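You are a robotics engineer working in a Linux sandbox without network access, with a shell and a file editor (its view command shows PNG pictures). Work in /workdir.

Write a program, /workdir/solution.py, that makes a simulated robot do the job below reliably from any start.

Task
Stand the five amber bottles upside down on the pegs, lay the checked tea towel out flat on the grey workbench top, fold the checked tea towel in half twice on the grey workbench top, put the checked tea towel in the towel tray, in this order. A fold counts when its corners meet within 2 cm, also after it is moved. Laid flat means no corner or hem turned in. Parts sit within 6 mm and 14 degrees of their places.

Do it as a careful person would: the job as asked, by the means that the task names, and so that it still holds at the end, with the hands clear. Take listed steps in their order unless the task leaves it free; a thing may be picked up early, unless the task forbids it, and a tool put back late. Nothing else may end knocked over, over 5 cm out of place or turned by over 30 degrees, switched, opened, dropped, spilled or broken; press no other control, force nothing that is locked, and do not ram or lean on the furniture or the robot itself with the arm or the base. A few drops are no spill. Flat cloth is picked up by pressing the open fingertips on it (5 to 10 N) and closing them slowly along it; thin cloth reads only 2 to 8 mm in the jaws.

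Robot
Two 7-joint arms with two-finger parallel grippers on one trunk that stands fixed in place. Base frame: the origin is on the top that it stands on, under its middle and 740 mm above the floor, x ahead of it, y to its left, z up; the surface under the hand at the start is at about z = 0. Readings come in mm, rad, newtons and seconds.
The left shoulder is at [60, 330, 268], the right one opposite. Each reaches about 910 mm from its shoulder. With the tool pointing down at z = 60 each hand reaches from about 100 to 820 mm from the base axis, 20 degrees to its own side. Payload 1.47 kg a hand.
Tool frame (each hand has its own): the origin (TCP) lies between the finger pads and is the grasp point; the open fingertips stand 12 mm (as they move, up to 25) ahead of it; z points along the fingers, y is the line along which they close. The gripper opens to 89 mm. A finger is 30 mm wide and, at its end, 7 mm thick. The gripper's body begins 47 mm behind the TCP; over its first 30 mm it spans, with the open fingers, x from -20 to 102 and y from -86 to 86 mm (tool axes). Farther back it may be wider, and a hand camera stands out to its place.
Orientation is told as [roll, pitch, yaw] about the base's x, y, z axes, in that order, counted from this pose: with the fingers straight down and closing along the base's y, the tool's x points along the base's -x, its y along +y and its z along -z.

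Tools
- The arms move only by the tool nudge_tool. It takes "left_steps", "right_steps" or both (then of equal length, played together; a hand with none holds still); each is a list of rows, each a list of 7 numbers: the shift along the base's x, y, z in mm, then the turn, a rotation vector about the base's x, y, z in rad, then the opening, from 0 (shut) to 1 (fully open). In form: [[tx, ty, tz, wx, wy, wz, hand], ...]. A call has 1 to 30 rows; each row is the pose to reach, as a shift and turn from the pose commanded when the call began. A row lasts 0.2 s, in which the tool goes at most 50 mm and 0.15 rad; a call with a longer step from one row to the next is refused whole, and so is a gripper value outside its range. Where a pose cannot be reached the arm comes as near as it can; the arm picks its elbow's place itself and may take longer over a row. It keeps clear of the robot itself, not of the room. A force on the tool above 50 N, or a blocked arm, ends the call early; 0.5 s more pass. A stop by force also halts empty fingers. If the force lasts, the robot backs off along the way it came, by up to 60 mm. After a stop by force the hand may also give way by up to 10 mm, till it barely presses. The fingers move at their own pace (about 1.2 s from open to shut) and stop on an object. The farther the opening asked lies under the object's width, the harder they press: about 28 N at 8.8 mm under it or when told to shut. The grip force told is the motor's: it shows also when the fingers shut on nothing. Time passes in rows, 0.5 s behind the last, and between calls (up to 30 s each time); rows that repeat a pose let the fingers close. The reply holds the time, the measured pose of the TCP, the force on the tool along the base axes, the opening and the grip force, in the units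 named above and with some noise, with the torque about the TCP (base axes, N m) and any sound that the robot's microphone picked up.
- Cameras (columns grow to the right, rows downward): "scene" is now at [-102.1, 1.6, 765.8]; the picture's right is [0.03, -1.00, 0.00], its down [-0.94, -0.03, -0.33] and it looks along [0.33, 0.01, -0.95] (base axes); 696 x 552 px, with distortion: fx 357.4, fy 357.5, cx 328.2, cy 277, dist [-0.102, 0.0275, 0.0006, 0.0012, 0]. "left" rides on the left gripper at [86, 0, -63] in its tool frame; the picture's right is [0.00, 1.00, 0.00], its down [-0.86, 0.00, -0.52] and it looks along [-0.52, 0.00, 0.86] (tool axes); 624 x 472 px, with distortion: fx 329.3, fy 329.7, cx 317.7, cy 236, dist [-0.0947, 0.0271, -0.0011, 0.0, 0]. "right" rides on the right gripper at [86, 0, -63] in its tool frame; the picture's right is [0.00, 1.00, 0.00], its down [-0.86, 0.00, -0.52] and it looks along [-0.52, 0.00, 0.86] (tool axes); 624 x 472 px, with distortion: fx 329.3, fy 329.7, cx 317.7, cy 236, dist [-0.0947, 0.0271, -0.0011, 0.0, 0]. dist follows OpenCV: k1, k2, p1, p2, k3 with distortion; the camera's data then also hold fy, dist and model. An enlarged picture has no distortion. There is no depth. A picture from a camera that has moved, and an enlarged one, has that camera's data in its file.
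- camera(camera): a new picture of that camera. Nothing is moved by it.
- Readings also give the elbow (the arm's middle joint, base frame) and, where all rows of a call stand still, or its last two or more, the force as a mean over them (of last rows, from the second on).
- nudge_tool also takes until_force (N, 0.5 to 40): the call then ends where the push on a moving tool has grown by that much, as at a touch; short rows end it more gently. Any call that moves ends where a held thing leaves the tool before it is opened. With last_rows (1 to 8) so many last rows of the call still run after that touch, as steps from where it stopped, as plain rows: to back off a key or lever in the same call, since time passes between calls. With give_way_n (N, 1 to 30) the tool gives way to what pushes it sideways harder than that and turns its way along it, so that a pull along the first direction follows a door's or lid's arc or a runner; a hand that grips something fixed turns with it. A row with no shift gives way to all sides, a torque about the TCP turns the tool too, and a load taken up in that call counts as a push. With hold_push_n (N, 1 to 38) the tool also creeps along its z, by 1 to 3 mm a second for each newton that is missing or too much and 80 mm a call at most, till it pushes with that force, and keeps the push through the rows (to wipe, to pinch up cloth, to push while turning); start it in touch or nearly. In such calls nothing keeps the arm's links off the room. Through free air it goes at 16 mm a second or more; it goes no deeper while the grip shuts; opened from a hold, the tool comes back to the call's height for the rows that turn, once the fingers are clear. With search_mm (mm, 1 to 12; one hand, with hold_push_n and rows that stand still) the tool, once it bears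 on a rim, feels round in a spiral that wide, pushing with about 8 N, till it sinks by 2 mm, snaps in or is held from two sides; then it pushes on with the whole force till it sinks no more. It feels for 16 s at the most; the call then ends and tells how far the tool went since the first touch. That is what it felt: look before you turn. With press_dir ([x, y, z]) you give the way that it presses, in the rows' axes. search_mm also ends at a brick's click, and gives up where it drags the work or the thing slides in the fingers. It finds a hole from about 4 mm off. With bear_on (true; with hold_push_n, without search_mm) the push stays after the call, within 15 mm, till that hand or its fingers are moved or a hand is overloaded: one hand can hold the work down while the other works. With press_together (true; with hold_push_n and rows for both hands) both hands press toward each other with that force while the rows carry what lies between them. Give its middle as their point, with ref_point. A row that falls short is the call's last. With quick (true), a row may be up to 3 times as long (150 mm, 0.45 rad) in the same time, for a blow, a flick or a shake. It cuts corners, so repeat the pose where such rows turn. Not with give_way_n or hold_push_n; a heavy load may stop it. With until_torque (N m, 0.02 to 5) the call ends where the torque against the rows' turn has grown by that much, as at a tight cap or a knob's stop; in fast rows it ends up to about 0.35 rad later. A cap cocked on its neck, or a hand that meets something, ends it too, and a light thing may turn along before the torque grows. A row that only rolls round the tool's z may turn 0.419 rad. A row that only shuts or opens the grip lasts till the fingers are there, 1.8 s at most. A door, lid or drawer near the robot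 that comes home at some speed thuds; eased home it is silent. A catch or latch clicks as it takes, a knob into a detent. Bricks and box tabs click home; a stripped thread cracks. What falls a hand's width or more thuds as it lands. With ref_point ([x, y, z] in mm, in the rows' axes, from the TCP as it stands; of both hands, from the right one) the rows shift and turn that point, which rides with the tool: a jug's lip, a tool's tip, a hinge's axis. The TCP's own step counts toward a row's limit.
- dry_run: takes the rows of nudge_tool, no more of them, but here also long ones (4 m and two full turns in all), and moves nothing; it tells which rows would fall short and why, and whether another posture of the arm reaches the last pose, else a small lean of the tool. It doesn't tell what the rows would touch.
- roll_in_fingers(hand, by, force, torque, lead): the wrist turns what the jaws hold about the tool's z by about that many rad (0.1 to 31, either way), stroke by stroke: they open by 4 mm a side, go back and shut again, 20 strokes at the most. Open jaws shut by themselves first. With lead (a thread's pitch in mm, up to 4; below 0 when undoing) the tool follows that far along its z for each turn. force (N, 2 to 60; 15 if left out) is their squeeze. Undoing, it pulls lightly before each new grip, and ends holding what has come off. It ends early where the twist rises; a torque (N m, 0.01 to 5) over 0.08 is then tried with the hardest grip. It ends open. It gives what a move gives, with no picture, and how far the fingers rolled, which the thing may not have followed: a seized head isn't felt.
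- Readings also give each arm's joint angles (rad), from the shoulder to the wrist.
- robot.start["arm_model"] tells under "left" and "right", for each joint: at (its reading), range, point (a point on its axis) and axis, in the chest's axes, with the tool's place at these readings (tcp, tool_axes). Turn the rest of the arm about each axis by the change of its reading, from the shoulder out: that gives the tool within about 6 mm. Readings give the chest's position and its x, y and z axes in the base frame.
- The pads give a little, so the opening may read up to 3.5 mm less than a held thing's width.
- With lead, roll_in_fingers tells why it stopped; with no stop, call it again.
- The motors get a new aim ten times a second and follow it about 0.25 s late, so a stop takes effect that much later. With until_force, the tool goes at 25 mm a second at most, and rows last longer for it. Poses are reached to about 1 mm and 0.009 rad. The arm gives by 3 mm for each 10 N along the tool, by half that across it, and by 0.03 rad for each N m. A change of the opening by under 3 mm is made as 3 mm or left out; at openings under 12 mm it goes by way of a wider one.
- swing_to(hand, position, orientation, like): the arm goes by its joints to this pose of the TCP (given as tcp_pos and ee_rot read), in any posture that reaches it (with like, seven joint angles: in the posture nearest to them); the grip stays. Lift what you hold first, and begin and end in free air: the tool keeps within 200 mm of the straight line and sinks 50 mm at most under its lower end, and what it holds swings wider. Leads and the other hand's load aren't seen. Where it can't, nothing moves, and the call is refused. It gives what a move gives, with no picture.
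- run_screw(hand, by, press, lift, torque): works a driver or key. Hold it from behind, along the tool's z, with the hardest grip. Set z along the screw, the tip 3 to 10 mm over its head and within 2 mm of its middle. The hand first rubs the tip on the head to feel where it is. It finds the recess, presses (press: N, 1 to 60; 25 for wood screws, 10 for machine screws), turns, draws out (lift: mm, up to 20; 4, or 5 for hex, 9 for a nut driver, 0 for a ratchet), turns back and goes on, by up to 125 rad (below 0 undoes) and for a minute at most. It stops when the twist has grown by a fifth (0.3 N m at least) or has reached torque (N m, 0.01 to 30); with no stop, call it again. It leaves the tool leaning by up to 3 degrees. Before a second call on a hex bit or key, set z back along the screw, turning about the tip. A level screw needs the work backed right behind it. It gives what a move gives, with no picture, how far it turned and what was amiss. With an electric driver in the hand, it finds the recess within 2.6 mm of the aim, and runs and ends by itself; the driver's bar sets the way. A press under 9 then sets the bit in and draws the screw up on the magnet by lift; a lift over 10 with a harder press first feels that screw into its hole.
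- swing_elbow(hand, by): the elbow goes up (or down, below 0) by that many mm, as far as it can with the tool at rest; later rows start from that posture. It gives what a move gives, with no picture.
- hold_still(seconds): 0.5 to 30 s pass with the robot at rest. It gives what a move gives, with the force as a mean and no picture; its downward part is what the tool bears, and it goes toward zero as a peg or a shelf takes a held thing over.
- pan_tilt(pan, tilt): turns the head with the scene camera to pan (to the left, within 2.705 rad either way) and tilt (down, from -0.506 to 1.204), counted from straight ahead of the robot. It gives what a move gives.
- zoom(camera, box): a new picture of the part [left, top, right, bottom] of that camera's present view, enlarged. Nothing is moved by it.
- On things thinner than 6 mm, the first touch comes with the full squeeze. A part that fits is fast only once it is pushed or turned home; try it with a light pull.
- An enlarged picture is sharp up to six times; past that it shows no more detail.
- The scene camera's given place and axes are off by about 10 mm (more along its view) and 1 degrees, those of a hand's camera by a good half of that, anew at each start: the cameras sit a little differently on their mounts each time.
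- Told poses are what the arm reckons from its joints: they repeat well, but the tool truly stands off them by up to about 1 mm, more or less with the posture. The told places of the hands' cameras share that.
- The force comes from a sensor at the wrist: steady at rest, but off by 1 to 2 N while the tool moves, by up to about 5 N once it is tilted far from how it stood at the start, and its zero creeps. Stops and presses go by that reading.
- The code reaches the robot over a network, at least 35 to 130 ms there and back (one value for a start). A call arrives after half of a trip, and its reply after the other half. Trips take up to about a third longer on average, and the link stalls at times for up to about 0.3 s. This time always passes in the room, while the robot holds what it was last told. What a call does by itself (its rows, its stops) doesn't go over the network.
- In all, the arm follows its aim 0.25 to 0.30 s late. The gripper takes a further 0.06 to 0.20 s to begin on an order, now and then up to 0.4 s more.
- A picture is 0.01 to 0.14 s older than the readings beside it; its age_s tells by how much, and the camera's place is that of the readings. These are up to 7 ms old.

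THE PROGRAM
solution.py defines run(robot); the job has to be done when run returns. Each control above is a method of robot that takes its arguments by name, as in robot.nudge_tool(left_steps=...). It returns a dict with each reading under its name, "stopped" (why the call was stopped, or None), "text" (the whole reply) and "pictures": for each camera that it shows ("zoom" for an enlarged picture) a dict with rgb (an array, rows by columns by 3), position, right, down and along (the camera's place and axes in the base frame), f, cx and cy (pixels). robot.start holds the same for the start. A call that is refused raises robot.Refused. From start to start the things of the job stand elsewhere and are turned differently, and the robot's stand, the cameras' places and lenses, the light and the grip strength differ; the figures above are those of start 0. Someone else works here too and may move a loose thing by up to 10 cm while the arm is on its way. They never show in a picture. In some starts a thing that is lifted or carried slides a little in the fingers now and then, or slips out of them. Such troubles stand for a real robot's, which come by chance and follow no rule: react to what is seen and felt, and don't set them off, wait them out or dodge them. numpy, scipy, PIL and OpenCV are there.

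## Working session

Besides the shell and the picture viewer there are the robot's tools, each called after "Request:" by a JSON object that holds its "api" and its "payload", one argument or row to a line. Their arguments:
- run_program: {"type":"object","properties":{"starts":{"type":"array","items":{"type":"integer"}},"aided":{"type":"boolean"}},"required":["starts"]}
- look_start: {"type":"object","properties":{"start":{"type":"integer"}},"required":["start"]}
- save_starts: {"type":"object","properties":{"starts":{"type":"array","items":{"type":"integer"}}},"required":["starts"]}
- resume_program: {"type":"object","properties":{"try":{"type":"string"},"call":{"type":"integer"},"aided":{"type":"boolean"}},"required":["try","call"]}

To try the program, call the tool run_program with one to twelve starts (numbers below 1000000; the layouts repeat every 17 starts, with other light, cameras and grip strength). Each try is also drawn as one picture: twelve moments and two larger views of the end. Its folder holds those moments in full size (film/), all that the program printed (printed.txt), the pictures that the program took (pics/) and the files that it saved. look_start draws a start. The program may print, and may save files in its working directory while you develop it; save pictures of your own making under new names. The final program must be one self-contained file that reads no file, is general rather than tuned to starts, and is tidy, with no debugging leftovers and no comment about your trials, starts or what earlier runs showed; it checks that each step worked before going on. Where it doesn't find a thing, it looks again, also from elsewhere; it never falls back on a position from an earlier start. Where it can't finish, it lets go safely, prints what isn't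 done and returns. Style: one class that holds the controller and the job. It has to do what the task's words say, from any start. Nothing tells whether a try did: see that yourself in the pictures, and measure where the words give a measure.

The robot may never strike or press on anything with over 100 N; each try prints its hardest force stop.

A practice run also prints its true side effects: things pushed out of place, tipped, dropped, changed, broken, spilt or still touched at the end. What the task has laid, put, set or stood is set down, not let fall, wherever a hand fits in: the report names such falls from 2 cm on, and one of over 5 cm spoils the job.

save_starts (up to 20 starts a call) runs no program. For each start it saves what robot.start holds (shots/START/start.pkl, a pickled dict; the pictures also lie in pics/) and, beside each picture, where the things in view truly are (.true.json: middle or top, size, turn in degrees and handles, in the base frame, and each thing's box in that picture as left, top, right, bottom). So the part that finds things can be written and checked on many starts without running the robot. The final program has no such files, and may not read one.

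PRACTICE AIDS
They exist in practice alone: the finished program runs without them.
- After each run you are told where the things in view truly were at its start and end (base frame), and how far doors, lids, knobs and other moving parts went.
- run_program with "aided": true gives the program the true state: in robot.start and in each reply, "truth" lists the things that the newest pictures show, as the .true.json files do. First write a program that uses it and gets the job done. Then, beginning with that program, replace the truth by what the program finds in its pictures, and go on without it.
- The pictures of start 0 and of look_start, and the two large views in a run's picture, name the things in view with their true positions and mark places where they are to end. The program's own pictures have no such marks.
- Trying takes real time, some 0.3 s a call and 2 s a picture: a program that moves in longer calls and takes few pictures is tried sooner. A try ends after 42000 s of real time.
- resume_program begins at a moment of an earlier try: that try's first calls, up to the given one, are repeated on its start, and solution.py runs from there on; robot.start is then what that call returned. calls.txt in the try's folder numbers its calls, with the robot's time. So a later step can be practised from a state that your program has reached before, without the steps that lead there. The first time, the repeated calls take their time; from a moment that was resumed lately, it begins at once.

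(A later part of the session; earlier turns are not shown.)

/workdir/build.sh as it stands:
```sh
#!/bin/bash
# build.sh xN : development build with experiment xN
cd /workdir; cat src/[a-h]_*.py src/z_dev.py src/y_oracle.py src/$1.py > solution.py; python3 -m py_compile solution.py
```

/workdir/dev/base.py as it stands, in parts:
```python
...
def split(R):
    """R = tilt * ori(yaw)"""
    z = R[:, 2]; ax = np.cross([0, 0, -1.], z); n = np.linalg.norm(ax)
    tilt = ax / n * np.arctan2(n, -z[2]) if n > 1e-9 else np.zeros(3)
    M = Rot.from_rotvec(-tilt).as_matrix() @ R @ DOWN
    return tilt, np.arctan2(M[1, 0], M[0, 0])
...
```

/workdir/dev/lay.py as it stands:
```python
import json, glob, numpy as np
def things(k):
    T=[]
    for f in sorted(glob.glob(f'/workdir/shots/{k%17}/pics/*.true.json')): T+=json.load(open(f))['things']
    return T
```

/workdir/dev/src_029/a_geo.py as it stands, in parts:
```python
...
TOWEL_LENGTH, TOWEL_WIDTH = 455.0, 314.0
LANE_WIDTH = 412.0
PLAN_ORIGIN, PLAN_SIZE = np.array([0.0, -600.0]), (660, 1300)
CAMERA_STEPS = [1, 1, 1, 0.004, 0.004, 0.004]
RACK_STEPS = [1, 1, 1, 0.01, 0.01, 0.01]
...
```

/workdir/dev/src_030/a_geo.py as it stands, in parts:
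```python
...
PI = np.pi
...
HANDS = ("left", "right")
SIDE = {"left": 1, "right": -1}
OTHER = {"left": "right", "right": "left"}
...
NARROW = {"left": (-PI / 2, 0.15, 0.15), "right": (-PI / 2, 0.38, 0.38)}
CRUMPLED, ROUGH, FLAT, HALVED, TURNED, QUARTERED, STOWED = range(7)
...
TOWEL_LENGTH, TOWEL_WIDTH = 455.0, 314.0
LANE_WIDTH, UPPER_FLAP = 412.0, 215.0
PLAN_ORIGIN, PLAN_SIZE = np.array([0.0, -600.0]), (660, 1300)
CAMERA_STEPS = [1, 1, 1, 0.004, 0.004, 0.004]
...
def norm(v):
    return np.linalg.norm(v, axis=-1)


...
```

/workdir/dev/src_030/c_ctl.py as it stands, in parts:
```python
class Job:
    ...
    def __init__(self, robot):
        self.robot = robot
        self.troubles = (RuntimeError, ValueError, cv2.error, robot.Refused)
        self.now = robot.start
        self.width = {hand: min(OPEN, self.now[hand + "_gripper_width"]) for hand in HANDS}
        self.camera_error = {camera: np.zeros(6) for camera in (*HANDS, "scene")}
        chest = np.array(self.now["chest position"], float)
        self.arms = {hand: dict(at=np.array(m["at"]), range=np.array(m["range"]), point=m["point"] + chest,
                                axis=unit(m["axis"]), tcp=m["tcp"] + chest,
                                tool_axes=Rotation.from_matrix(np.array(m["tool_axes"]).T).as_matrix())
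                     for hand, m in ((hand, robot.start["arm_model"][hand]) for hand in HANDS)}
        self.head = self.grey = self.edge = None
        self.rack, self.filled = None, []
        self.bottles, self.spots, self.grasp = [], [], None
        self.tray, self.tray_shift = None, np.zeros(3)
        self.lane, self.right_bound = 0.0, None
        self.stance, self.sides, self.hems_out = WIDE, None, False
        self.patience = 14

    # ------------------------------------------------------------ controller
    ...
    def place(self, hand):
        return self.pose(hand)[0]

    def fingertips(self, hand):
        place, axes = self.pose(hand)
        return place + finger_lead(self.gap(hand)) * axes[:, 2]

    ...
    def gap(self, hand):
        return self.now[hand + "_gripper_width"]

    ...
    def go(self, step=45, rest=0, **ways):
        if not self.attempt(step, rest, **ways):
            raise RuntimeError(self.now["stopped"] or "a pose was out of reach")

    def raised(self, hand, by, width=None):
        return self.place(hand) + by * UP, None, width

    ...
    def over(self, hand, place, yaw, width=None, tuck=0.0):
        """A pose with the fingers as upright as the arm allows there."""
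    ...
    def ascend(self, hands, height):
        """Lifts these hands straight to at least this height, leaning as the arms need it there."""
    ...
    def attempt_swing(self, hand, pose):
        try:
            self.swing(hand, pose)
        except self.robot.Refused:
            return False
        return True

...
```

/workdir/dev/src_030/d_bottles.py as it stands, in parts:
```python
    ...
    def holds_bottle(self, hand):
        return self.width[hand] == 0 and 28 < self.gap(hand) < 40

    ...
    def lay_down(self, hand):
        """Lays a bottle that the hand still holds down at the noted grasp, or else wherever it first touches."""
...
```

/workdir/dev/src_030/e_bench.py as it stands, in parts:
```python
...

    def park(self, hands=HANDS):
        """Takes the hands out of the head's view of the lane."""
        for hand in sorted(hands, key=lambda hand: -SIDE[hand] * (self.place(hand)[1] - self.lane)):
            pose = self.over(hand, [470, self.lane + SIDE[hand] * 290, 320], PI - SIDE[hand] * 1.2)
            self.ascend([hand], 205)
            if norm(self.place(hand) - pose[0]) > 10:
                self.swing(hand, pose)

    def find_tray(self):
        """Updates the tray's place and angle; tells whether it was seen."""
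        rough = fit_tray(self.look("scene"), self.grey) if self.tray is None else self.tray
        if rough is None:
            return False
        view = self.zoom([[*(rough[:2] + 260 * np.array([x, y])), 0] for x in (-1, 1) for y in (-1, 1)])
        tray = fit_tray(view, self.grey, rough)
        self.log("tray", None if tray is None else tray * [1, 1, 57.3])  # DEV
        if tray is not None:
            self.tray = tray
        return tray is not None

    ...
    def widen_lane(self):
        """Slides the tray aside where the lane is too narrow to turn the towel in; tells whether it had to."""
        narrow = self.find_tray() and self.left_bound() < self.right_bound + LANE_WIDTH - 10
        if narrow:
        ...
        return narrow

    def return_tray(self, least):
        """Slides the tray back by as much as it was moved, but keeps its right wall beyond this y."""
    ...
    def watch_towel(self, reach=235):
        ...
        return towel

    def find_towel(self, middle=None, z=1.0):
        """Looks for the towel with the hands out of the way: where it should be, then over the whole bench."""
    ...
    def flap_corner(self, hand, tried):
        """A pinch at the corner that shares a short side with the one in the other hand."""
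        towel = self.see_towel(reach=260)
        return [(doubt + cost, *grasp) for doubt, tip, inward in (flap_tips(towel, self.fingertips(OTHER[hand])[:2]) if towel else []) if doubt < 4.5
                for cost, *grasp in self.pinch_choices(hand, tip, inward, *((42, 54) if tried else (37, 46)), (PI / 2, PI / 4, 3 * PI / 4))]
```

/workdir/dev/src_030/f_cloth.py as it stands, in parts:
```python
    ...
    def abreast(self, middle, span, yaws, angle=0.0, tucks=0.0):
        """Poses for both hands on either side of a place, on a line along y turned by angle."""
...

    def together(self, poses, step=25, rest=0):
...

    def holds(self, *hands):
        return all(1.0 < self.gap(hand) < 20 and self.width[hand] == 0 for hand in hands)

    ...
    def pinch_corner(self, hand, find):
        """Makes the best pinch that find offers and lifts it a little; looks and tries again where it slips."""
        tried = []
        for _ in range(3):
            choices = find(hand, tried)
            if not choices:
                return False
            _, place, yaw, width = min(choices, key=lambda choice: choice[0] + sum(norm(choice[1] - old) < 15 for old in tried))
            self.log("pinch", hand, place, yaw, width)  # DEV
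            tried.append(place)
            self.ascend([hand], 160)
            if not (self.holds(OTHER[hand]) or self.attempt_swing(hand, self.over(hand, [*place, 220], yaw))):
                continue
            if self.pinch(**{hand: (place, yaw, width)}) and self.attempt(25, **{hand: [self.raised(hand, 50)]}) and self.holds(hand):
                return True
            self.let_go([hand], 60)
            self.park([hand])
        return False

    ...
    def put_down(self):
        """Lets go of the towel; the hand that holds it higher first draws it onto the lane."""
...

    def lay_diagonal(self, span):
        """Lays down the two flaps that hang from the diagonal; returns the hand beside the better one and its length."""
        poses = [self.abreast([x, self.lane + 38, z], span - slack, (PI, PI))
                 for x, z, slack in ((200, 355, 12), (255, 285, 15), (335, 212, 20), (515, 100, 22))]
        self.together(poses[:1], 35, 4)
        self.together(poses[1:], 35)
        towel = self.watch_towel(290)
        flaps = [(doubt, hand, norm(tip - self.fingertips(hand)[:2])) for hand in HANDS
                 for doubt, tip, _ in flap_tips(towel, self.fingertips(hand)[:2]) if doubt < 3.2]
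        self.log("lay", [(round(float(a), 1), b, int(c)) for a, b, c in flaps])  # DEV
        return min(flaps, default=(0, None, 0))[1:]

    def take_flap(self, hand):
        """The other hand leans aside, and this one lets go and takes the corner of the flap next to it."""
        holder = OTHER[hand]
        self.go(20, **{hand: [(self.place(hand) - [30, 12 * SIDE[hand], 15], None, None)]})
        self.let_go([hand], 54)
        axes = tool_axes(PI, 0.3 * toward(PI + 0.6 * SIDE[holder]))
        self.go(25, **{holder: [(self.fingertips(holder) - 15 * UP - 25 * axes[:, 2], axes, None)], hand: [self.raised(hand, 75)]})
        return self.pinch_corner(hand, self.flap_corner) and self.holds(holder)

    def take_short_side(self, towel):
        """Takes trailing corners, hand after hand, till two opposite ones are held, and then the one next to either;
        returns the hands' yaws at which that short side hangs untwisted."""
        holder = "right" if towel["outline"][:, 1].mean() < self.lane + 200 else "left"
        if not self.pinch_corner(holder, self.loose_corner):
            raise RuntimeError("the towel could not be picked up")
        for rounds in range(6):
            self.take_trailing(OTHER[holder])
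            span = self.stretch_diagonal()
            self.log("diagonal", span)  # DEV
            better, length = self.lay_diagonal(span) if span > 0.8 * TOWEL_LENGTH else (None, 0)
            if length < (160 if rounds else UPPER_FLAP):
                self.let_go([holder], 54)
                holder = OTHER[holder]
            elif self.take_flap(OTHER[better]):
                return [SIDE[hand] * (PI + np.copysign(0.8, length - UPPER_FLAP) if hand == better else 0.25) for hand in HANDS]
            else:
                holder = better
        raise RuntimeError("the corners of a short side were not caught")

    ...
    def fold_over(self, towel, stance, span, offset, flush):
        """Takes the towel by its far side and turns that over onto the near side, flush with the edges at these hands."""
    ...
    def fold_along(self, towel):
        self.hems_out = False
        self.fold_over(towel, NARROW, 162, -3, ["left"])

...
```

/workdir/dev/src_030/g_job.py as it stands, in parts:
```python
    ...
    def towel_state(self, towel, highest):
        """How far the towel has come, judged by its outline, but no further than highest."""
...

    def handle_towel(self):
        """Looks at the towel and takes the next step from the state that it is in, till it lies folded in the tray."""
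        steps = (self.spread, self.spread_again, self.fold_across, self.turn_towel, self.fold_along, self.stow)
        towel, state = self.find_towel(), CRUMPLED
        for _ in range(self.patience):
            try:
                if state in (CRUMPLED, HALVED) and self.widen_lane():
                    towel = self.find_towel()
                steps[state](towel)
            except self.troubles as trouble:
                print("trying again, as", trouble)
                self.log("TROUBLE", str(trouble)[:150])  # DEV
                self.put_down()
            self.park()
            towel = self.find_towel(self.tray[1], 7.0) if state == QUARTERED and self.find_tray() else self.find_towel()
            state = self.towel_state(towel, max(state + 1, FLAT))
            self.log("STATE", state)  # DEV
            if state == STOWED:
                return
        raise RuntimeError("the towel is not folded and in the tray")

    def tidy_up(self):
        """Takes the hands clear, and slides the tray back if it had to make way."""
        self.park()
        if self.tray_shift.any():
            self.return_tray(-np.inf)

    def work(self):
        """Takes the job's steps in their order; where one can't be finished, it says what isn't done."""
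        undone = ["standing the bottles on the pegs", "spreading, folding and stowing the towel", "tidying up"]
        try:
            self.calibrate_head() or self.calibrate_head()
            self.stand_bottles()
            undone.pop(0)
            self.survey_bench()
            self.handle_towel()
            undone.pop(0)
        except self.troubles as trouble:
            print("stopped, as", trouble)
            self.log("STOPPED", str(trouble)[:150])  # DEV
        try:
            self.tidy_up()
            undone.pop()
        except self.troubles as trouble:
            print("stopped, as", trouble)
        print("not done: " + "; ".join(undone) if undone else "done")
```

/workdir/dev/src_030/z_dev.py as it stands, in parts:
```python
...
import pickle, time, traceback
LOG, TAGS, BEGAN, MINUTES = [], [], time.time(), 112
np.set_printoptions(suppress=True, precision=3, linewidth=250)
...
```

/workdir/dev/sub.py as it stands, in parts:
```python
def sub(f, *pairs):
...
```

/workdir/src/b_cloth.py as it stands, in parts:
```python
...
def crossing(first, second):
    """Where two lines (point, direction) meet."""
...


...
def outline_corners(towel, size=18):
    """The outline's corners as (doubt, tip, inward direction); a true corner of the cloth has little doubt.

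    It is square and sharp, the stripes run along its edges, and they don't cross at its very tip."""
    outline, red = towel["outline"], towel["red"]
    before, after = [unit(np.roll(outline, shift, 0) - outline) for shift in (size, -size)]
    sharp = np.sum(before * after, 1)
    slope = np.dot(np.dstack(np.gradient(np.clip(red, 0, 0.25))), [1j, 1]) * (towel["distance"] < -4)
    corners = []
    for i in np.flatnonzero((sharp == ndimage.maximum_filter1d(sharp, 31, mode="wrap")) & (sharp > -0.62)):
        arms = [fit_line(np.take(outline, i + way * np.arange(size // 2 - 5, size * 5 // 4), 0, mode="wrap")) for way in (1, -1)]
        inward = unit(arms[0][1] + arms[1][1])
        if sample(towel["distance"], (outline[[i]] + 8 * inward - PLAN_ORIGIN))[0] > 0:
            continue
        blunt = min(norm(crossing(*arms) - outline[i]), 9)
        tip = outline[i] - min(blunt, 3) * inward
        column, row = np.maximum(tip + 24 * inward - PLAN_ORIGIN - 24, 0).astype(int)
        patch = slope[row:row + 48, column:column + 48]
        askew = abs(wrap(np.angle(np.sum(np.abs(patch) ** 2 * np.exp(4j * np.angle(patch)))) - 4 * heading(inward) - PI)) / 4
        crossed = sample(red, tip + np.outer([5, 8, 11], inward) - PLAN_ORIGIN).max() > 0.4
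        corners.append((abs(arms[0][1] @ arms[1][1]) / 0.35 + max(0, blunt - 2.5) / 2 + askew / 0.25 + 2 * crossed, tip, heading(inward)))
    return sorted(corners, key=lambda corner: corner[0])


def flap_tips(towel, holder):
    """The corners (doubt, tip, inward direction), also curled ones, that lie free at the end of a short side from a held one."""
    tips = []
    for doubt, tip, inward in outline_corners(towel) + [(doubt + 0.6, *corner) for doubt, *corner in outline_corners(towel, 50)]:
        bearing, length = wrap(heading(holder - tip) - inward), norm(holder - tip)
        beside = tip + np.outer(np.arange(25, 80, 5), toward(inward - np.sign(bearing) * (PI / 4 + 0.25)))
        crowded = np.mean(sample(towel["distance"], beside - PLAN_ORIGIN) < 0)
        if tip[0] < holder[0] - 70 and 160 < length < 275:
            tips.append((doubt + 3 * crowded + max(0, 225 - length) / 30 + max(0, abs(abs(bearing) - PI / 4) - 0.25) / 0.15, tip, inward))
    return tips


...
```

```bash
cd /workdir && cat > /tmp/e.py <<'EOF'
exec(open('/workdir/dev/sub.py').read())
sub('a_geo.py', 'LANE_WIDTH, UPPER_FLAP = 412.0, 215.0\n', 'LANE_WIDTH = 412.0\nTOWEL_STEPS = 20\n')
sub('c_ctl.py', '        self.patience = 14\n', '')
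sub('b_cloth.py',
'blunt = min(norm(crossing(*arms) - outline[i]), 9)', 'blunt = min(norm(crossing(*arms) - outline[i]) * 18 / size, 9)',
'(doubt + 0.6, *corner)', '(doubt + 0.9, *corner)')
sub('e_bench.py',
('    def park(', '    def find_tray('), '''    def park(self, hands=HANDS):
        """Takes the hands out of the head's view of the lane, first the one whose place there is free."""
        poses = {hand: self.over(hand, [470, self.lane + SIDE[hand] * 290, 320], PI - SIDE[hand] * 1.2) for hand in hands}
        for hand in sorted(hands, key=lambda hand: -norm(poses[hand][0] - self.place(OTHER[hand]))):
            self.ascend([hand], 205)
            if norm(self.place(hand) - poses[hand][0]) > 10 and not self.attempt_swing(hand, poses[hand]):
                self.go(**{hand: [poses[hand]]})

''',
'if towel else []) if doubt < 4.5', 'if towel else []) if doubt < 7.5')
sub('f_cloth.py',
'''    def holds(self, *hands):
        return all(1.0 < self.gap(hand) < 20''', '''    def holds(self, *hands, least=1.0):
        return all(least < self.gap(hand) < 20''',
'**{hand: [self.raised(hand, 50)]}) and self.holds(hand):', '**{hand: [self.raised(hand, 50)]}) and self.holds(hand, least=1.8):',
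('    def lay_diagonal(', '    def take_flap('), '''    def lay_diagonal(self, span, tolerance):
        """Lays down the two flaps that hang from the diagonal; returns the hand beside the better one and its length."""
        poses = [self.abreast([x, self.lane + 38, z], span - slack, (PI, PI))
                 for x, z, slack in ((200, 355, 12), (255, 285, 15), (335, 212, 20), (515, 100, 22))]
        self.together(poses[:1], 35, 4)
        self.together(poses[1:], 35)
        towel, held = self.watch_towel(290), {hand: self.fingertips(hand)[:2] for hand in HANDS}
        flaps = [(doubt, hand, norm(tip - held[hand])) for hand in HANDS for doubt, tip, _ in flap_tips(towel, held[hand])
                 if doubt < tolerance and norm(tip - held[hand]) < norm(tip - held[OTHER[hand]]) + 10]
        self.log("lay", [(round(float(a), 1), b, int(c)) for a, b, c in flaps])  # DEV
        return min(flaps, default=(0, None, 0))[1:]

''',
'self.lay_diagonal(span) if span', 'self.lay_diagonal(span, 3.2 + 0.9 * rounds) if span',
'(160 if rounds else UPPER_FLAP)', '(160 if rounds else 215)',
'(PI + np.copysign(0.8, length - UPPER_FLAP) if hand == better else 0.25)', '(PI + 0.8 if hand == better else 0.25)',
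'self.fold_over(towel, NARROW, 162, -3, ["left"])', 'self.fold_over(towel, NARROW, 171, 2, ["left"])')
sub('g_job.py',
('    def handle_towel(', '    def work('), '''    def handle_towel(self):
        """Looks at the towel and takes the next step from the state that it is in, till it lies folded in the tray."""
        steps = (self.spread, self.spread_again, self.fold_across, self.turn_towel, self.fold_along, self.stow)
        state, upset = CRUMPLED, False
        for _ in range(TOWEL_STEPS):
            try:
                if upset:
                    upset = False
                    self.put_down()
                self.park()
                towel = self.find_towel(self.tray[1], 7.0) if state == QUARTERED and self.find_tray() else self.find_towel()
                state = self.towel_state(towel, max(state + 1, FLAT))
                self.log("STATE", state)  # DEV
                if state == STOWED:
                    return
                if state in (CRUMPLED, HALVED) and self.widen_lane():
                    towel = self.find_towel()
                steps[state](towel)
            except self.troubles as trouble:
                print("trying again, as", trouble)
                self.log("TROUBLE", str(trouble)[:150])  # DEV
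                upset = True
        raise RuntimeError("the towel is not folded and in the tray")

    def tidy_up(self):
        """Sets down what the hands still hold, takes them clear, and slides the tray back if it had to make way."""
        for hand in HANDS:
            if self.holds_bottle(hand):
                self.lay_down(hand)
        if any(self.holds(hand) for hand in HANDS):
            self.put_down()
        self.park()
        if self.tray_shift.any():
            self.return_tray(-np.inf)

''')
sub('z_dev.py', 'time.time(), 112', 'time.time(), 200')
EOF
python3 /tmp/e.py && ./build.sh x4 && sed -n 60,100p dev/mk.py | cut -c1-260; grep -n "UPPER\|patience" -r src dev/mk.py dev/kin.py
```

```text
    self.head = self.look('scene')
J.calibrate_head = cal
J.peek = lambda *a: None
J.log = lambda self, *a: a[0] in ('bench', 'TROUBLE', 'straighten', 'pinch', 'too close') and print('  ', *[np.round(x, 2) if not isinstance(x, str) else x for x in a])
_st = J.stretch
def stretch(self, most): return _st(self, min(most, 430) if most > 400 else 240)
J.stretch = stretch
if os.environ.get('UPPER'): g['UPPER_FLAP'] = float(os.environ['UPPER'])
def watch(m):
    job = getattr(m, 'job', None); out = {}
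    if job is None or job.rack is None: return out
    for h in HANDS:
        t, R = m.arm[h].fk(m.q[h])[:2]
        balls = hand_balls(m.w[h]); pts = t + balls[:, :3] @ R.T
        c = clearance(t + [0, 0, 0], R, m.w[h], job.rack, job.standing(), False) if t[0] < 480 or t[2] > 60 else 99
        if c < 10: out['CLEAR ' + h] = round(c)
        P = m.arm[h].fk(m.q[h])[2]
        col = min(segment_distance(p[None], P[1] * [1, 1, 0], P[1])[0] - r - 63 for p, r in zip(pts, balls[:, 3]))
        er = elbow_room(job.arms[h], m.q[h])
        if er < 15: out['ROOM ' + h] = round(er)
        if col < 10: out['BASE ' + h] = round(col)
        if job.tray is not None and m.ph != 'tray':
            q = np.abs((pts[:, :2] - job.tray[:2]) @ np.c_[toward(job.tray[2]), toward(job.tray[2] + PI / 2)]) - TRAY_SIZE / 2
            d = np.hypot(np.where(q.max(1) > 0, norm(np.maximum(q, 0)), np.maximum(0, -q.max(1) - 4)), np.maximum(0, pts[:, 2] - 25)) - balls[:, 3]
            if d.min() < 5: out['TRAY ' + h] = round(d.min())
    return out
for k in sys.argv[2:]:
    print('==', k); m = Mock(int(k), sys.argv[1] == 'v'); m.k = int(k); m.ph = ''; m.watch = watch; m.truth = m.start['truth'] = things(int(k)); g['LOG'].clear(); g['run'](m); print('calls', m.n, 'time', round(m.t))
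dev/mk.py:67:if os.environ.get('UPPER'): g['UPPER_FLAP'] = float(os.environ['UPPER'])
```

```bash
cd /workdir && ls runs/030_start68 runs/030_start68/film | head -40; python3 dev/mk.py q 85 86 87 89 91 100 2>&1 | grep -v "^   pinch\|move tray\|bench" | cut -c1-200 | head -40
```

```text
runs/030_start68:
calls.txt
film
film.png
log.txt
pics
printed.txt
solution.py
tags.pkl

runs/030_start68/film:
00_0s.png
01_21s.png
02_37s.png
03_76s.png
04_101s.png
05_125s.png
06_155s.png
07_185s.png
08_218s.png
09_283s.png
10_327s.png
11_359s.png
== 85
Traceback (most recent call last):
  File "/workdir/dev/mk.py", line 87, in <module>
    print('==', k); m = Mock(int(k), sys.argv[1] == 'v'); m.k = int(k); m.ph = ''; m.watch = watch; m.truth = m.start['truth'] = things(int(k)); g['LOG'].clear(); g['run'](m); print('calls', m.n, 'tim
                        ~~~~^^^^^^^^^^^^^^^^^^^^^^^^^^^^
  File "/workdir/dev/kin.py", line 41, in __init__
    s.start = pickle.load(open(f'/workdir/shots/{k}/start.pkl', 'rb')); s.v = verbose
                          ~~~~^^^^^^^^^^^^^^^^^^^^^^^^^^^^^^^^^^^^^^^
FileNotFoundError: [Errno 2] No such file or directory: '/workdir/shots/85/start.pkl'
```

```bash
cd /workdir && ls shots | tr '\n' ' '; (python3 dev/mk.py q 0 1 2 4 6 & FLAP=left python3 dev/mk.py q 8 11 15 13 > /tmp/m2.txt; wait; cat /tmp/m2.txt) 2>&1 | grep -v "^   pinch\|move tray\|bench" | cut -c1-200 | head -50
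```

```text
0 1 10 11 12 13 14 15 16 2 3 4 5 6 7 8 9 == 0
calls 145 time 335
== 1
calls 146 time 342
== 2
106 fold_along fold_over {'CLEAR right': 7} l[349, 196, 42] r[347, 2, 44]
107 fold_along drop_hem {'CLEAR right': 6} l[340, 203, 86] r[337, -15, 84]
calls 145 time 339
== 4
20 spread pinch {'CLEAR right': 9} r[287, 2, 23]
21 spread pinch {'CLEAR right': 9} r[287, 2, 23]
43 spread spread {'CLEAR right': 6} l[150, 210, 50] r[150, -30, 50]
64 spread_again drop_hem {'BASE left': 7} l[103, 247, 93] r[97, -22, 94]
65 spread_again ascend {'BASE left': 7} l[103, 247, 180] r[97, -22, 180]
calls 146 time 343
== 6
43 spread spread {'CLEAR right': 8} l[150, 187, 50] r[150, -53, 50]
44 spread let_go {'CLEAR right': 8} l[189, 187, 114] r[158, -53, 125]
63 spread_again drop_hem {'BASE left': 7} l[103, 247, 93] r[101, -22, 91]
64 spread_again ascend {'BASE left': 7} l[103, 247, 180] r[101, -22, 180]
calls 153 time 355
== 8
calls 138 time 323
== 11
calls 147 time 342
== 15
43 spread spread {'CLEAR right': 8} l[150, 214, 50] r[150, -26, 50]
64 spread_again drop_hem {'BASE left': 7} l[103, 247, 93] r[101, -22, 91]
65 spread_again ascend {'BASE left': 7} l[103, 247, 180] r[101, -22, 180]
80 fold_across fold_over {'CLEAR right': 9} l[307, 247, 41] r[302, -22, 38]
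81 fold_across drop_hem {'CLEAR right': 9} l[308, 247, 86] r[291, -15, 81]
108 fold_along drop_hem {'CLEAR right': 8} l[341, 209, 86] r[337, -8, 84]
calls 146 time 341
== 13
calls 130 time 310
```

```bash
cd /workdir && ./build.sh x5 && cp -r src dev/src_031 && python3 - <<'EOF'
import ast,sys
src=open('/workdir/solution.py').read(); ast.parse(src); print(len(src.split('\n')))
EOF
```

```text
1833
```

Request:
{"api": "run_program", "payload": {
  "starts": [85,86,87,88,89,90,91,93,95,96,99,100]
}}

```text
start 85: the program ran to its end; ended at 1014 s after 474 calls; force stops 0; side effects: towel tray was pushed out of place; picture: runs/031_start85/film.png
truly, at the start (base frame, mm): draining rack middle [277.0, -320.0, 52.0], turned -101.0 degrees; amber bottle middle [452.0, -396.0, 27.0], turned 91.0 degrees; amber bottle middle [451.0, -341.0, 27.0], turned 91.0 degrees; amber bottle middle [450.0, -289.0, 27.0], turned 91.0 degrees; amber bottle middle [449.0, -237.0, 27.0], turned 91.0 degrees; amber bottle middle [448.0, -188.0, 27.0], turned 91.0 degrees; checked tea towel middle [263.0, 110.0, 23.0], its own corners [[270.0, -31.0, 1.0], [325.0, 90.0, 2.0], [213.0, 196.0, 16.0], [191.0, 89.0, 1.0]], 26% lying open; grey workbench top top [123.0, 28.0, 0.0], turned 90.0 degrees; towel tray top [328.0, 337.0, 4.0], turned 106.0 degrees; rinsing board middle [376.0, -292.0, 8.0], turned 91.0 degrees; towel tray middle [328.0, 337.0, 13.0], turned 106.0 degrees; painted t-shirt middle [160.0, -556.0, 32.0], its own corners (two of the hem, then the upper outer ends) [[239.0, -552.0, 1.0], [167.0, -560.0, 1.0], [111.0, -458.0, 1.0], [215.0, -633.0, 1.0]], the middle of its top edge [76.0, -534.0, 5.0], 21% lying open
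truly, at the end (base frame, mm): draining rack middle [277.0, -320.0, 52.0], turned -101.0 degrees; amber bottle middle [297.0, -219.0, 85.0], turned 116.0 degrees; amber bottle middle [286.0, -270.0, 85.0], turned 116.0 degrees; amber bottle middle [274.0, -321.0, 85.0], turned 116.0 degrees; amber bottle middle [265.0, -372.0, 85.0], turned 125.0 degrees; amber bottle middle [254.0, -421.0, 85.0], turned 43.0 degrees; checked tea towel middle [283.0, 6.0, 1.0], its own corners [[70.0, 183.0, 1.0], [523.0, 132.0, 5.0], [500.0, -114.0, 8.0], [48.0, -80.0, 17.0]], 91% lying open; grey workbench top top [123.0, 28.0, 0.0], turned 90.0 degrees; towel tray top [328.0, 393.0, 4.0], turned 90.0 degrees; towel tray middle [328.0, 393.0, 13.0], turned 90.0 degrees; rinsing board middle [376.0, -292.0, 8.0], turned 91.0 degrees
^^^^^^^^^^^^^^^^
  File "solution.py", line 563, in rows
    stopped = self.call("nudge_tool", **steps, **(options or {}))["stopped"]
              ~~~~~~~~~^^^^^^^^^^^^^^^^^^^^^^^^^^^^^^^^^^^^^^^^^^
  File "solution.py", line 1789, in _dev_call
    if t - BEGAN > 60 * MINUTES: raise TimeoutError('dev limit')
                                 ^^^^^^^^^^^^^^^^^^^^^^^^^^^^^^^
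TimeoutError: dev limit

start 86: the program ran to its end; ended at 705 s after 385 calls; force stops 0; side effects: none; picture: runs/031_start86/film.png
truly, at the start (base frame, mm): draining rack middle [242.0, -357.0, 49.0], turned -90.0 degrees; amber bottle middle [463.0, -487.0, 27.0], turned 91.0 degrees; amber bottle middle [462.0, -432.0, 27.0], turned 91.0 degrees; amber bottle middle [461.0, -380.0, 27.0], turned 91.0 degrees; amber bottle middle [460.0, -328.0, 27.0], turned 91.0 degrees; amber bottle middle [459.0, -279.0, 27.0], turned 91.0 degrees; checked tea towel middle [263.0, 8.0, 21.0], its own corners [[270.0, -131.0, 1.0], [324.0, -11.0, 2.0], [210.0, 95.0, 1.0], [187.0, -40.0, 6.0]], 25% lying open; grey workbench top top [123.0, -72.0, 0.0], turned 90.0 degrees; towel tray top [302.0, 237.0, 4.0], turned 82.0 degrees; rinsing board middle [387.0, -383.0, 8.0], turned 91.0 degrees; towel tray middle [302.0, 237.0, 13.0], turned 82.0 degrees
truly, at the end (base frame, mm): draining rack middle [242.0, -357.0, 49.0], turned -90.0 degrees; amber bottle middle [231.0, -357.0, 81.0], turned 41.0 degrees; amber bottle middle [231.0, -407.0, 81.0], turned 58.0 degrees; amber bottle middle [230.0, -460.0, 81.0], turned 41.0 degrees; amber bottle middle [232.0, -304.0, 81.0], turned 62.0 degrees; amber bottle middle [231.0, -253.0, 82.0], turned 92.0 degrees; checked tea towel middle [360.0, 225.0, 7.0], its own corners [[421.0, 106.0, 9.0], [420.0, 105.0, 5.0], [412.0, 105.0, 11.0], [424.0, 108.0, 13.0]], 26% lying open; grey workbench top top [123.0, -72.0, 0.0], turned 90.0 degrees; towel tray top [302.0, 238.0, 4.0], turned 81.0 degrees; rinsing board middle [387.0, -383.0, 8.0], turned 91.0 degrees; towel tray middle [302.0, 238.0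, 13.0], turned 81.0 degrees
done

start 87: the program ran to its end; ended at 786 s after 398 calls; force stops 0; side effects: none; picture: runs/031_start87/film.png
truly, at the start (base frame, mm): draining rack middle [308.0, -229.0, 52.0], turned -98.0 degrees; amber bottle middle [415.0, -406.0, 27.0], turned 82.0 degrees; amber bottle middle [423.0, -351.0, 27.0], turned 82.0 degrees; amber bottle middle [431.0, -300.0, 27.0], turned 82.0 degrees; amber bottle middle [438.0, -248.0, 27.0], turned 82.0 degrees; amber bottle middle [445.0, -200.0, 27.0], turned 82.0 degrees; checked tea towel middle [261.0, 110.0, 19.0], its own corners [[270.0, -32.0, 1.0], [325.0, 89.0, 2.0], [211.0, 198.0, 1.0], [190.0, 63.0, 1.0]], 27% lying open; grey workbench top top [123.0, 28.0, 0.0], turned 90.0 degrees; towel tray top [348.0, 373.0, 4.0], turned 94.0 degrees; rinsing board middle [357.0, -290.0, 8.0], turned 82.0 degrees; towel tray middle [348.0, 373.0, 13.0], turned 94.0 degrees
truly, at the end (base frame, mm): draining rack middle [308.0, -229.0, 52.0], turned -98.0 degrees; amber bottle middle [293.0, -332.0, 85.0], turned 42.0 degrees; amber bottle middle [301.0, -280.0, 85.0], turned 65.0 degrees; amber bottle middle [310.0, -229.0, 85.0], turned 63.0 degrees; amber bottle middle [316.0, -178.0, 85.0], turned 71.0 degrees; amber bottle middle [324.0, -125.0, 85.0], turned 109.0 degrees; checked tea towel middle [402.0, 370.0, 7.0], its own corners [[476.0, 259.0, 6.0], [477.0, 261.0, 5.0], [472.0, 258.0, 14.0], [481.0, 263.0, 11.0]], 25% lying open; grey workbench top top [123.0, 28.0, 0.0], turned 90.0 degrees; towel tray top [344.0, 373.0, 4.0], turned 90.0 degrees; towel tray middle [344.0, 373.0, 13.0], turned 90.0 degrees; rinsing board middle [357.0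, -290.0, 8.0], turned 82.0 degrees
done

start 88: the program ran to its end; ended at 917 s after 594 calls; force stops 0; side effects: none; picture: runs/031_start88/film.png
truly, at the start (base frame, mm): draining rack middle [264.0, -240.0, 52.0], turned 164.0 degrees; amber bottle middle [453.0, -377.0, 27.0], turned 87.0 degrees; amber bottle middle [456.0, -322.0, 27.0], turned 87.0 degrees; amber bottle middle [459.0, -270.0, 27.0], turned 87.0 degrees; amber bottle middle [462.0, -218.0, 27.0], turned 87.0 degrees; amber bottle middle [465.0, -169.0, 27.0], turned 87.0 degrees; checked tea towel middle [261.0, 110.0, 19.0], its own corners [[270.0, -32.0, 1.0], [325.0, 89.0, 2.0], [210.0, 199.0, 1.0], [190.0, 66.0, 1.0]], 27% lying open; grey workbench top top [123.0, 28.0, 0.0], turned 90.0 degrees; towel tray top [324.0, 399.0, 4.0], turned 91.0 degrees; rinsing board middle [385.0, -267.0, 8.0], turned 87.0 degrees; towel tray middle [324.0, 399.0, 13.0], turned 91.0 degrees
truly, at the end (base frame, mm): draining rack middle [264.0, -241.0, 52.0], turned 164.0 degrees; amber bottle middle [215.0, -227.0, 85.0], turned 114.0 degrees; amber bottle middle [264.0, -241.0, 85.0], turned 116.0 degrees; amber bottle middle [314.0, -255.0, 85.0], turned 106.0 degrees; amber bottle middle [462.0, -221.0, 26.0], turned 87.0 degrees; amber bottle middle [465.0, -169.0, 27.0], turned 86.0 degrees; checked tea towel middle [261.0, 110.0, 19.0], its own corners [[270.0, -32.0, 1.0], [325.0, 89.0, 2.0], [210.0, 199.0, 1.0], [190.0, 66.0, 1.0]], 27% lying open; grey workbench top top [123.0, 28.0, 0.0], turned 90.0 degrees; towel tray top [324.0, 399.0, 4.0], turned 91.0 degrees; rinsing board middle [385.0, -268.0, 8.0], turned 87.0 degrees; towel tray middle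 [324.0, 399.0, 13.0], turned 91.0 degrees
trying again, as the pegs were not found
trying again, as the pegs were not found
trying again, as the pegs were not found
trying again, as the pegs were not found
trying again, as the pegs were not found
trying again, as the pegs were not found
trying again, as the pegs were not found
stopped, as 2 bottles are not on their pegs
not done: standing the bottles on the pegs; spreading, folding and stowing the towel

start 89: the program ran to its end; ended at 865 s after 409 calls; force stops 1, the hardest at 50 N; side effects: none; picture: runs/031_start89/film.png
truly, at the start (base frame, mm): draining rack middle [242.0, -185.0, 52.0], turned -79.0 degrees; amber bottle middle [372.0, -376.0, 27.0], turned 81.0 degrees; amber bottle middle [381.0, -322.0, 27.0], turned 81.0 degrees; amber bottle middle [389.0, -270.0, 27.0], turned 81.0 degrees; amber bottle middle [398.0, -219.0, 27.0], turned 81.0 degrees; amber bottle middle [405.0, -171.0, 27.0], turned 81.0 degrees; checked tea towel middle [261.0, 110.0, 19.0], its own corners [[270.0, -32.0, 1.0], [325.0, 89.0, 2.0], [211.0, 198.0, 1.0], [188.0, 65.0, 2.0]], 27% lying open; grey workbench top top [123.0, 28.0, 0.0], turned 90.0 degrees; towel tray top [313.0, 382.0, 4.0], turned 101.0 degrees; rinsing board middle [316.0, -260.0, 8.0], turned 81.0 degrees; towel tray middle [313.0, 382.0, 13.0], turned 101.0 degrees
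truly, at the end (base frame, mm): draining rack middle [242.0, -186.0, 52.0], turned -78.0 degrees; amber bottle middle [262.0, -288.0, 85.0], turned 112.0 degrees; amber bottle middle [252.0, -238.0, 85.0], turned 114.0 degrees; amber bottle middle [243.0, -186.0, 85.0], turned 68.0 degrees; amber bottle middle [233.0, -136.0, 85.0], turned 70.0 degrees; amber bottle middle [221.0, -85.0, 85.0], turned 147.0 degrees; checked tea towel middle [370.0, 381.0, 8.0], its own corners [[442.0, 270.0, 9.0], [434.0, 269.0, 11.0], [437.0, 263.0, 10.0], [442.0, 273.0, 8.0]], 26% lying open; grey workbench top top [123.0, 28.0, 0.0], turned 90.0 degrees; towel tray top [312.0, 383.0, 4.0], turned 90.0 degrees; towel tray middle [312.0, 383.0, 13.0], turned 90.0 degrees; rinsing board middle [316.0, -260.0, 8.0], turned 81.0 degrees
trying again, as stopped in row 27 (right hand): the force on the tool passed its limit at 50 N (the readings are from after the stop); the commanded pose is now the measured one
trying again, as the towel's edge was missed
done

start 90: the program ran to its end; ended at 655 s after 355 calls; force stops 0; side effects: none; picture: runs/031_start90/film.png
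truly, at the start (base frame, mm): draining rack middle [228.0, -278.0, 52.0], turned 76.0 degrees; amber bottle middle [409.0, -381.0, 27.0], turned 88.0 degrees; amber bottle middle [411.0, -326.0, 27.0], turned 88.0 degrees; amber bottle middle [413.0, -274.0, 27.0], turned 88.0 degrees; amber bottle middle [414.0, -222.0, 27.0], turned 88.0 degrees; amber bottle middle [416.0, -173.0, 27.0], turned 88.0 degrees; checked tea towel middle [261.0, 110.0, 19.0], its own corners [[270.0, -32.0, 1.0], [325.0, 89.0, 2.0], [210.0, 199.0, 1.0], [190.0, 66.0, 1.0]], 27% lying open; grey workbench top top [123.0, 28.0, 0.0], turned 90.0 degrees; towel tray top [348.0, 367.0, 4.0], turned 87.0 degrees; rinsing board middle [339.0, -273.0, 8.0], turned 88.0 degrees; towel tray middle [348.0, 367.0, 13.0], turned 87.0 degrees
truly, at the end (base frame, mm): draining rack middle [228.0, -278.0, 52.0], turned 76.0 degrees; amber bottle middle [251.0, -176.0, 85.0], turned 113.0 degrees; amber bottle middle [238.0, -228.0, 85.0], turned 123.0 degrees; amber bottle middle [226.0, -279.0, 85.0], turned 106.0 degrees; amber bottle middle [213.0, -329.0, 85.0], turned 117.0 degrees; amber bottle middle [201.0, -378.0, 85.0], turned 53.0 degrees; checked tea towel middle [409.0, 362.0, 8.0], its own corners [[481.0, 251.0, 11.0], [469.0, 249.0, 20.0], [479.0, 248.0, 7.0], [466.0, 263.0, 11.0]], 26% lying open; grey workbench top top [123.0, 28.0, 0.0], turned 90.0 degrees; towel tray top [349.0, 369.0, 4.0], turned 87.0 degrees; towel tray middle [349.0, 369.0, 13.0], turned 87.0 degrees; rinsing board middle [338.0, -273.0, 8.0], turned 88.0 degrees
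done

start 91: the program ran to its end; ended at 1053 s after 632 calls; force stops 0; side effects: none; picture: runs/031_start91/film.png
truly, at the start (base frame, mm): draining rack middle [248.0, -208.0, 52.0], turned 81.0 degrees; amber bottle middle [425.0, -388.0, 27.0], turned 88.0 degrees; amber bottle middle [427.0, -333.0, 27.0], turned 88.0 degrees; amber bottle middle [429.0, -281.0, 27.0], turned 88.0 degrees; amber bottle middle [431.0, -229.0, 27.0], turned 88.0 degrees; amber bottle middle [433.0, -180.0, 27.0], turned 88.0 degrees; checked tea towel middle [265.0, 106.0, 23.0], its own corners [[269.0, -32.0, 1.0], [325.0, 91.0, 2.0], [207.0, 201.0, 16.0], [185.0, 74.0, 1.0]], 22% lying open; grey workbench top top [123.0, 28.0, 0.0], turned 90.0 degrees; towel tray top [311.0, 337.0, 4.0], turned 99.0 degrees; rinsing board middle [355.0, -279.0, 8.0], turned 88.0 degrees; towel tray middle [311.0, 337.0, 13.0], turned 99.0 degrees
truly, at the end (base frame, mm): draining rack middle [248.0, -208.0, 52.0], turned 81.0 degrees; amber bottle middle [240.0, -259.0, 85.0], turned 125.0 degrees; amber bottle middle [248.0, -209.0, 85.0], turned 134.0 degrees; amber bottle middle [256.0, -157.0, 85.0], turned 130.0 degrees; amber bottle middle [436.0, -232.0, 26.0], turned 87.0 degrees; amber bottle middle [434.0, -180.0, 27.0], turned 86.0 degrees; checked tea towel middle [265.0, 106.0, 23.0], its own corners [[269.0, -32.0, 1.0], [325.0, 91.0, 2.0], [207.0, 201.0, 16.0], [185.0, 74.0, 1.0]], 22% lying open; grey workbench top top [123.0, 28.0, 0.0], turned 90.0 degrees; towel tray top [311.0, 337.0, 4.0], turned 99.0 degrees; rinsing board middle [355.0, -280.0, 8.0], turned 88.0 degrees; towel tray middle [311.0, 337.0, 13.0], turned 99.0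 degrees
trying again, as the pegs were not found
trying again, as the pegs were not found
trying again, as the pegs were not found
trying again, as the pegs were not found
trying again, as the pegs were not found
trying again, as the pegs were not found
trying again, as the pegs were not found
trying again, as the pegs were not found
stopped, as 2 bottles are not on their pegs
not done: standing the bottles on the pegs; spreading, folding and stowing the towel

start 93: the program ran to its end; ended at 1188 s after 573 calls; force stops 0; side effects: tea towel is still touched; picture: runs/031_start93/film.png
truly, at the start (base frame, mm): draining rack middle [240.0, -384.0, 50.0], turned -96.0 degrees; amber bottle middle [453.0, -493.0, 27.0], turned 91.0 degrees; amber bottle middle [452.0, -438.0, 27.0], turned 91.0 degrees; amber bottle middle [451.0, -386.0, 27.0], turned 91.0 degrees; amber bottle middle [450.0, -334.0, 27.0], turned 91.0 degrees; amber bottle middle [449.0, -285.0, 27.0], turned 91.0 degrees; checked tea towel middle [261.0, 10.0, 19.0], its own corners [[270.0, -132.0, 1.0], [325.0, -11.0, 2.0], [210.0, 99.0, 1.0], [189.0, -33.0, 1.0]], 27% lying open; grey workbench top top [123.0, -72.0, 0.0], turned 90.0 degrees; towel tray top [307.0, 286.0, 4.0], turned 85.0 degrees; rinsing board middle [377.0, -389.0, 8.0], turned 91.0 degrees; painted t-shirt middle [160.0, -656.0, 32.0], its own corners (two of the hem, then the upper outer ends) [[239.0, -652.0, 1.0], [167.0, -660.0, 1.0], [111.0, -558.0, 1.0], [215.0, -733.0, 1.0]], the middle of its top edge [76.0, -634.0, 5.0], 21% lying open
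truly, at the end (base frame, mm): draining rack middle [239.0, -384.0, 50.0], turned -96.0 degrees; amber bottle middle [219.0, -487.0, 81.0], turned 34.0 degrees; amber bottle middle [225.0, -437.0, 82.0], turned 126.0 degrees; amber bottle middle [231.0, -384.0, 83.0], turned 125.0 degrees; amber bottle middle [236.0, -334.0, 84.0], turned 132.0 degrees; amber bottle middle [240.0, -281.0, 85.0], turned 114.0 degrees; checked tea towel middle [383.0, -76.0, 11.0], its own corners [[364.0, 36.0, 5.0], [364.0, 37.0, 3.0], [431.0, -142.0, 27.0], [449.0, -27.0, 27.0]], 24% lying open; grey workbench top top [123.0, -72.0, 0.0], turned 90.0 degrees; towel tray top [307.0, 294.0, 4.0], turned 90.0 degrees; rinsing board middle [377.0, -389.0, 8.0], turned 91.0 degrees; towel tray middle [307.0, 294.0, 13.0], turned 90.0 degrees
trying again, as the towel's edge was missed
trying again, as the towel's edge was missed
trying again, as the towel's edge was missed
trying again, as stopped in row 8 (left hand): the held thing left the tool; the commanded pose is now the measured one
^^^^^^^^^^^^^^^^
  File "solution.py", line 563, in rows
    stopped = self.call("nudge_tool", **steps, **(options or {}))["stopped"]
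              ~~~~~~~~~^^^^^^^^^^^^^^^^^^^^^^^^^^^^^^^^^^^^^^^^^^
  File "solution.py", line 1789, in _dev_call
    if t - BEGAN > 60 * MINUTES: raise TimeoutError('dev limit')
                                 ^^^^^^^^^^^^^^^^^^^^^^^^^^^^^^^
TimeoutError: dev limit

start 95: the program ran to its end; ended at 154 s after 113 calls; force stops 0; side effects: none; picture: runs/031_start95/film.png
truly, at the start (base frame, mm): draining rack middle [226.0, -207.0, 52.0], turned -173.0 degrees; amber bottle middle [418.0, -381.0, 27.0], turned 87.0 degrees; amber bottle middle [421.0, -326.0, 27.0], turned 87.0 degrees; amber bottle middle [423.0, -274.0, 27.0], turned 87.0 degrees; amber bottle middle [426.0, -222.0, 27.0], turned 87.0 degrees; amber bottle middle [428.0, -173.0, 27.0], turned 87.0 degrees; checked tea towel middle [263.0, 109.0, 22.0], its own corners [[271.0, -31.0, 1.0], [325.0, 91.0, 2.0], [214.0, 199.0, 14.0], [201.0, 62.0, 1.0]], 26% lying open; grey workbench top top [123.0, 28.0, 0.0], turned 90.0 degrees; towel tray top [340.0, 331.0, 4.0], turned 102.0 degrees; rinsing board middle [349.0, -272.0, 8.0], turned 87.0 degrees; towel tray middle [340.0, 331.0, 13.0], turned 102.0 degrees
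truly, at the end (base frame, mm): draining rack middle [226.0, -207.0, 52.0], turned -173.0 degrees; amber bottle middle [324.0, -372.0, 27.0], turned 86.0 degrees; amber bottle middle [421.0, -326.0, 27.0], turned 87.0 degrees; amber bottle middle [423.0, -274.0, 27.0], turned 87.0 degrees; amber bottle middle [426.0, -222.0, 27.0], turned 87.0 degrees; amber bottle middle [428.0, -173.0, 27.0], turned 87.0 degrees; checked tea towel middle [263.0, 109.0, 22.0], its own corners [[271.0, -31.0, 1.0], [325.0, 91.0, 2.0], [214.0, 199.0, 14.0], [201.0, 62.0, 1.0]], 26% lying open; grey workbench top top [123.0, 28.0, 0.0], turned 90.0 degrees; towel tray top [340.0, 331.0, 4.0], turned 102.0 degrees; rinsing board middle [349.0, -272.0, 8.0], turned 87.0 degrees; towel tray middle [340.0, 331.0, 13.0], turned 102.0 degrees
stopped, as 5 bottles are not on their pegs
not done: standing the bottles on the pegs; spreading, folding and stowing the towel

start 96: the program ran to its end; ended at 609 s after 315 calls; force stops 0; side effects: none; picture: runs/031_start96/film.png
truly, at the start (base frame, mm): draining rack middle [240.0, -349.0, 52.0], turned 56.0 degrees; amber bottle middle [411.0, -487.0, 27.0], turned 78.0 degrees; amber bottle middle [422.0, -433.0, 27.0], turned 78.0 degrees; amber bottle middle [432.0, -382.0, 27.0], turned 78.0 degrees; amber bottle middle [443.0, -331.0, 27.0], turned 78.0 degrees; amber bottle middle [453.0, -283.0, 27.0], turned 78.0 degrees; checked tea towel middle [261.0, 10.0, 19.0], its own corners [[270.0, -132.0, 1.0], [325.0, -11.0, 2.0], [210.0, 98.0, 1.0], [189.0, -33.0, 1.0]], 27% lying open; grey workbench top top [123.0, -72.0, 0.0], turned 90.0 degrees; towel tray top [309.0, 267.0, 4.0], turned 91.0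 degrees; rinsing board middle [360.0, -369.0, 8.0], turned 78.0 degrees; towel tray middle [309.0, 267.0, 13.0], turned 91.0 degrees
truly, at the end (base frame, mm): draining rack middle [240.0, -348.0, 52.0], turned 56.0 degrees; amber bottle middle [298.0, -263.0, 85.0], turned 108.0 degrees; amber bottle middle [267.0, -306.0, 85.0], turned 108.0 degrees; amber bottle middle [238.0, -348.0, 85.0], turned 82.0 degrees; amber bottle middle [209.0, -391.0, 85.0], turned 73.0 degrees; amber bottle middle [180.0, -433.0, 85.0], turned 28.0 degrees; checked tea towel middle [364.0, 265.0, 8.0], its own corners [[437.0, 153.0, 7.0], [437.0, 150.0, 5.0], [429.0, 152.0, 14.0], [444.0, 161.0, 8.0]], 27% lying open; grey workbench top top [123.0, -72.0, 0.0], turned 90.0 degrees; towel tray top [307.0, 267.0, 4.0], turned 90.0 degrees; rinsing board middle [360.0, -368.0, 8.0], turned 79.0 degrees; towel tray middle [307.0, 267.0, 13.0], turned 90.0 degrees
done

start 99: the program ran to its end; ended at 614 s after 332 calls; force stops 0; side effects: none; picture: runs/031_start99/film.png
truly, at the start (base frame, mm): draining rack middle [292.0, -387.0, 52.0], turned -103.0 degrees; amber bottle middle [437.0, -468.0, 27.0], turned 90.0 degrees; amber bottle middle [437.0, -413.0, 27.0], turned 90.0 degrees; amber bottle middle [437.0, -361.0, 27.0], turned 90.0 degrees; amber bottle middle [437.0, -309.0, 27.0], turned 90.0 degrees; amber bottle middle [437.0, -260.0, 27.0], turned 90.0 degrees; checked tea towel middle [261.0, 10.0, 19.0], its own corners [[270.0, -132.0, 1.0], [325.0, -11.0, 2.0], [210.0, 99.0, 1.0], [189.0, -34.0, 1.0]], 27% lying open; grey workbench top top [123.0, -72.0, 0.0], turned 90.0 degrees; towel tray top [318.0, 278.0, 4.0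], turned 94.0 degrees; rinsing board middle [363.0, -362.0, 8.0], turned 90.0 degrees; towel tray middle [318.0, 278.0, 13.0], turned 94.0 degrees
truly, at the end (base frame, mm): draining rack middle [292.0, -387.0, 52.0], turned -103.0 degrees; amber bottle middle [315.0, -285.0, 85.0], turned 113.0 degrees; amber bottle middle [303.0, -336.0, 85.0], turned 111.0 degrees; amber bottle middle [290.0, -388.0, 85.0], turned 110.0 degrees; amber bottle middle [278.0, -437.0, 85.0], turned 113.0 degrees; amber bottle middle [266.0, -487.0, 85.0], turned 46.0 degrees; checked tea towel middle [377.0, 277.0, 7.0], its own corners [[461.0, 174.0, 6.0], [460.0, 171.0, 5.0], [453.0, 171.0, 10.0], [465.0, 177.0, 9.0]], 27% lying open; grey workbench top top [123.0, -72.0, 0.0], turned 90.0 degrees; towel tray top [318.0, 278.0, 4.0], turned 94.0 degrees; rinsing board middle [363.0, -362.0, 8.0], turned 90.0 degrees; towel tray middle [318.0, 278.0, 13.0], turned 94.0 degrees
done

start 100: the program ran to its end; ended at 636 s after 346 calls; force stops 0; side effects: none; picture: runs/031_start100/film.png
truly, at the start (base frame, mm): draining rack middle [237.0, -182.0, 52.0], turned 78.0 degrees; amber bottle middle [440.0, -367.0, 27.0], turned 100.0 degrees; amber bottle middle [431.0, -313.0, 27.0], turned 100.0 degrees; amber bottle middle [422.0, -261.0, 27.0], turned 100.0 degrees; amber bottle middle [414.0, -210.0, 27.0], turned 100.0 degrees; amber bottle middle [405.0, -162.0, 27.0], turned 100.0 degrees; checked tea towel middle [261.0, 110.0, 19.0], its own corners [[270.0, -32.0, 1.0], [325.0, 89.0, 2.0], [210.0, 199.0, 1.0], [190.0, 66.0, 1.0]], 27% lying open; grey workbench top top [123.0, 28.0, 0.0], turned 90.0 degrees; towel tray top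 [361.0, 438.0, 4.0], turned 88.0 degrees; rinsing board middle [350.0, -275.0, 8.0], turned 100.0 degrees; towel tray middle [361.0, 438.0, 13.0], turned 88.0 degrees
truly, at the end (base frame, mm): draining rack middle [237.0, -182.0, 52.0], turned 78.0 degrees; amber bottle middle [214.0, -282.0, 85.0], turned 41.0 degrees; amber bottle middle [225.0, -232.0, 85.0], turned 48.0 degrees; amber bottle middle [236.0, -183.0, 85.0], turned 58.0 degrees; amber bottle middle [247.0, -130.0, 85.0], turned 56.0 degrees; amber bottle middle [260.0, -80.0, 85.0], turned 124.0 degrees; checked tea towel middle [416.0, 435.0, 7.0], its own corners [[487.0, 322.0, 5.0], [486.0, 320.0, 6.0], [488.0, 323.0, 11.0], [477.0, 322.0, 17.0]], 26% lying open; grey workbench top top [123.0, 28.0, 0.0], turned 90.0 degrees; towel tray top [360.0, 440.0, 4.0], turned 88.0 degrees; towel tray middle [360.0, 440.0, 13.0], turned 88.0 degrees; rinsing board middle [350.0, -275.0, 8.0], turned 100.0 degrees
done
```

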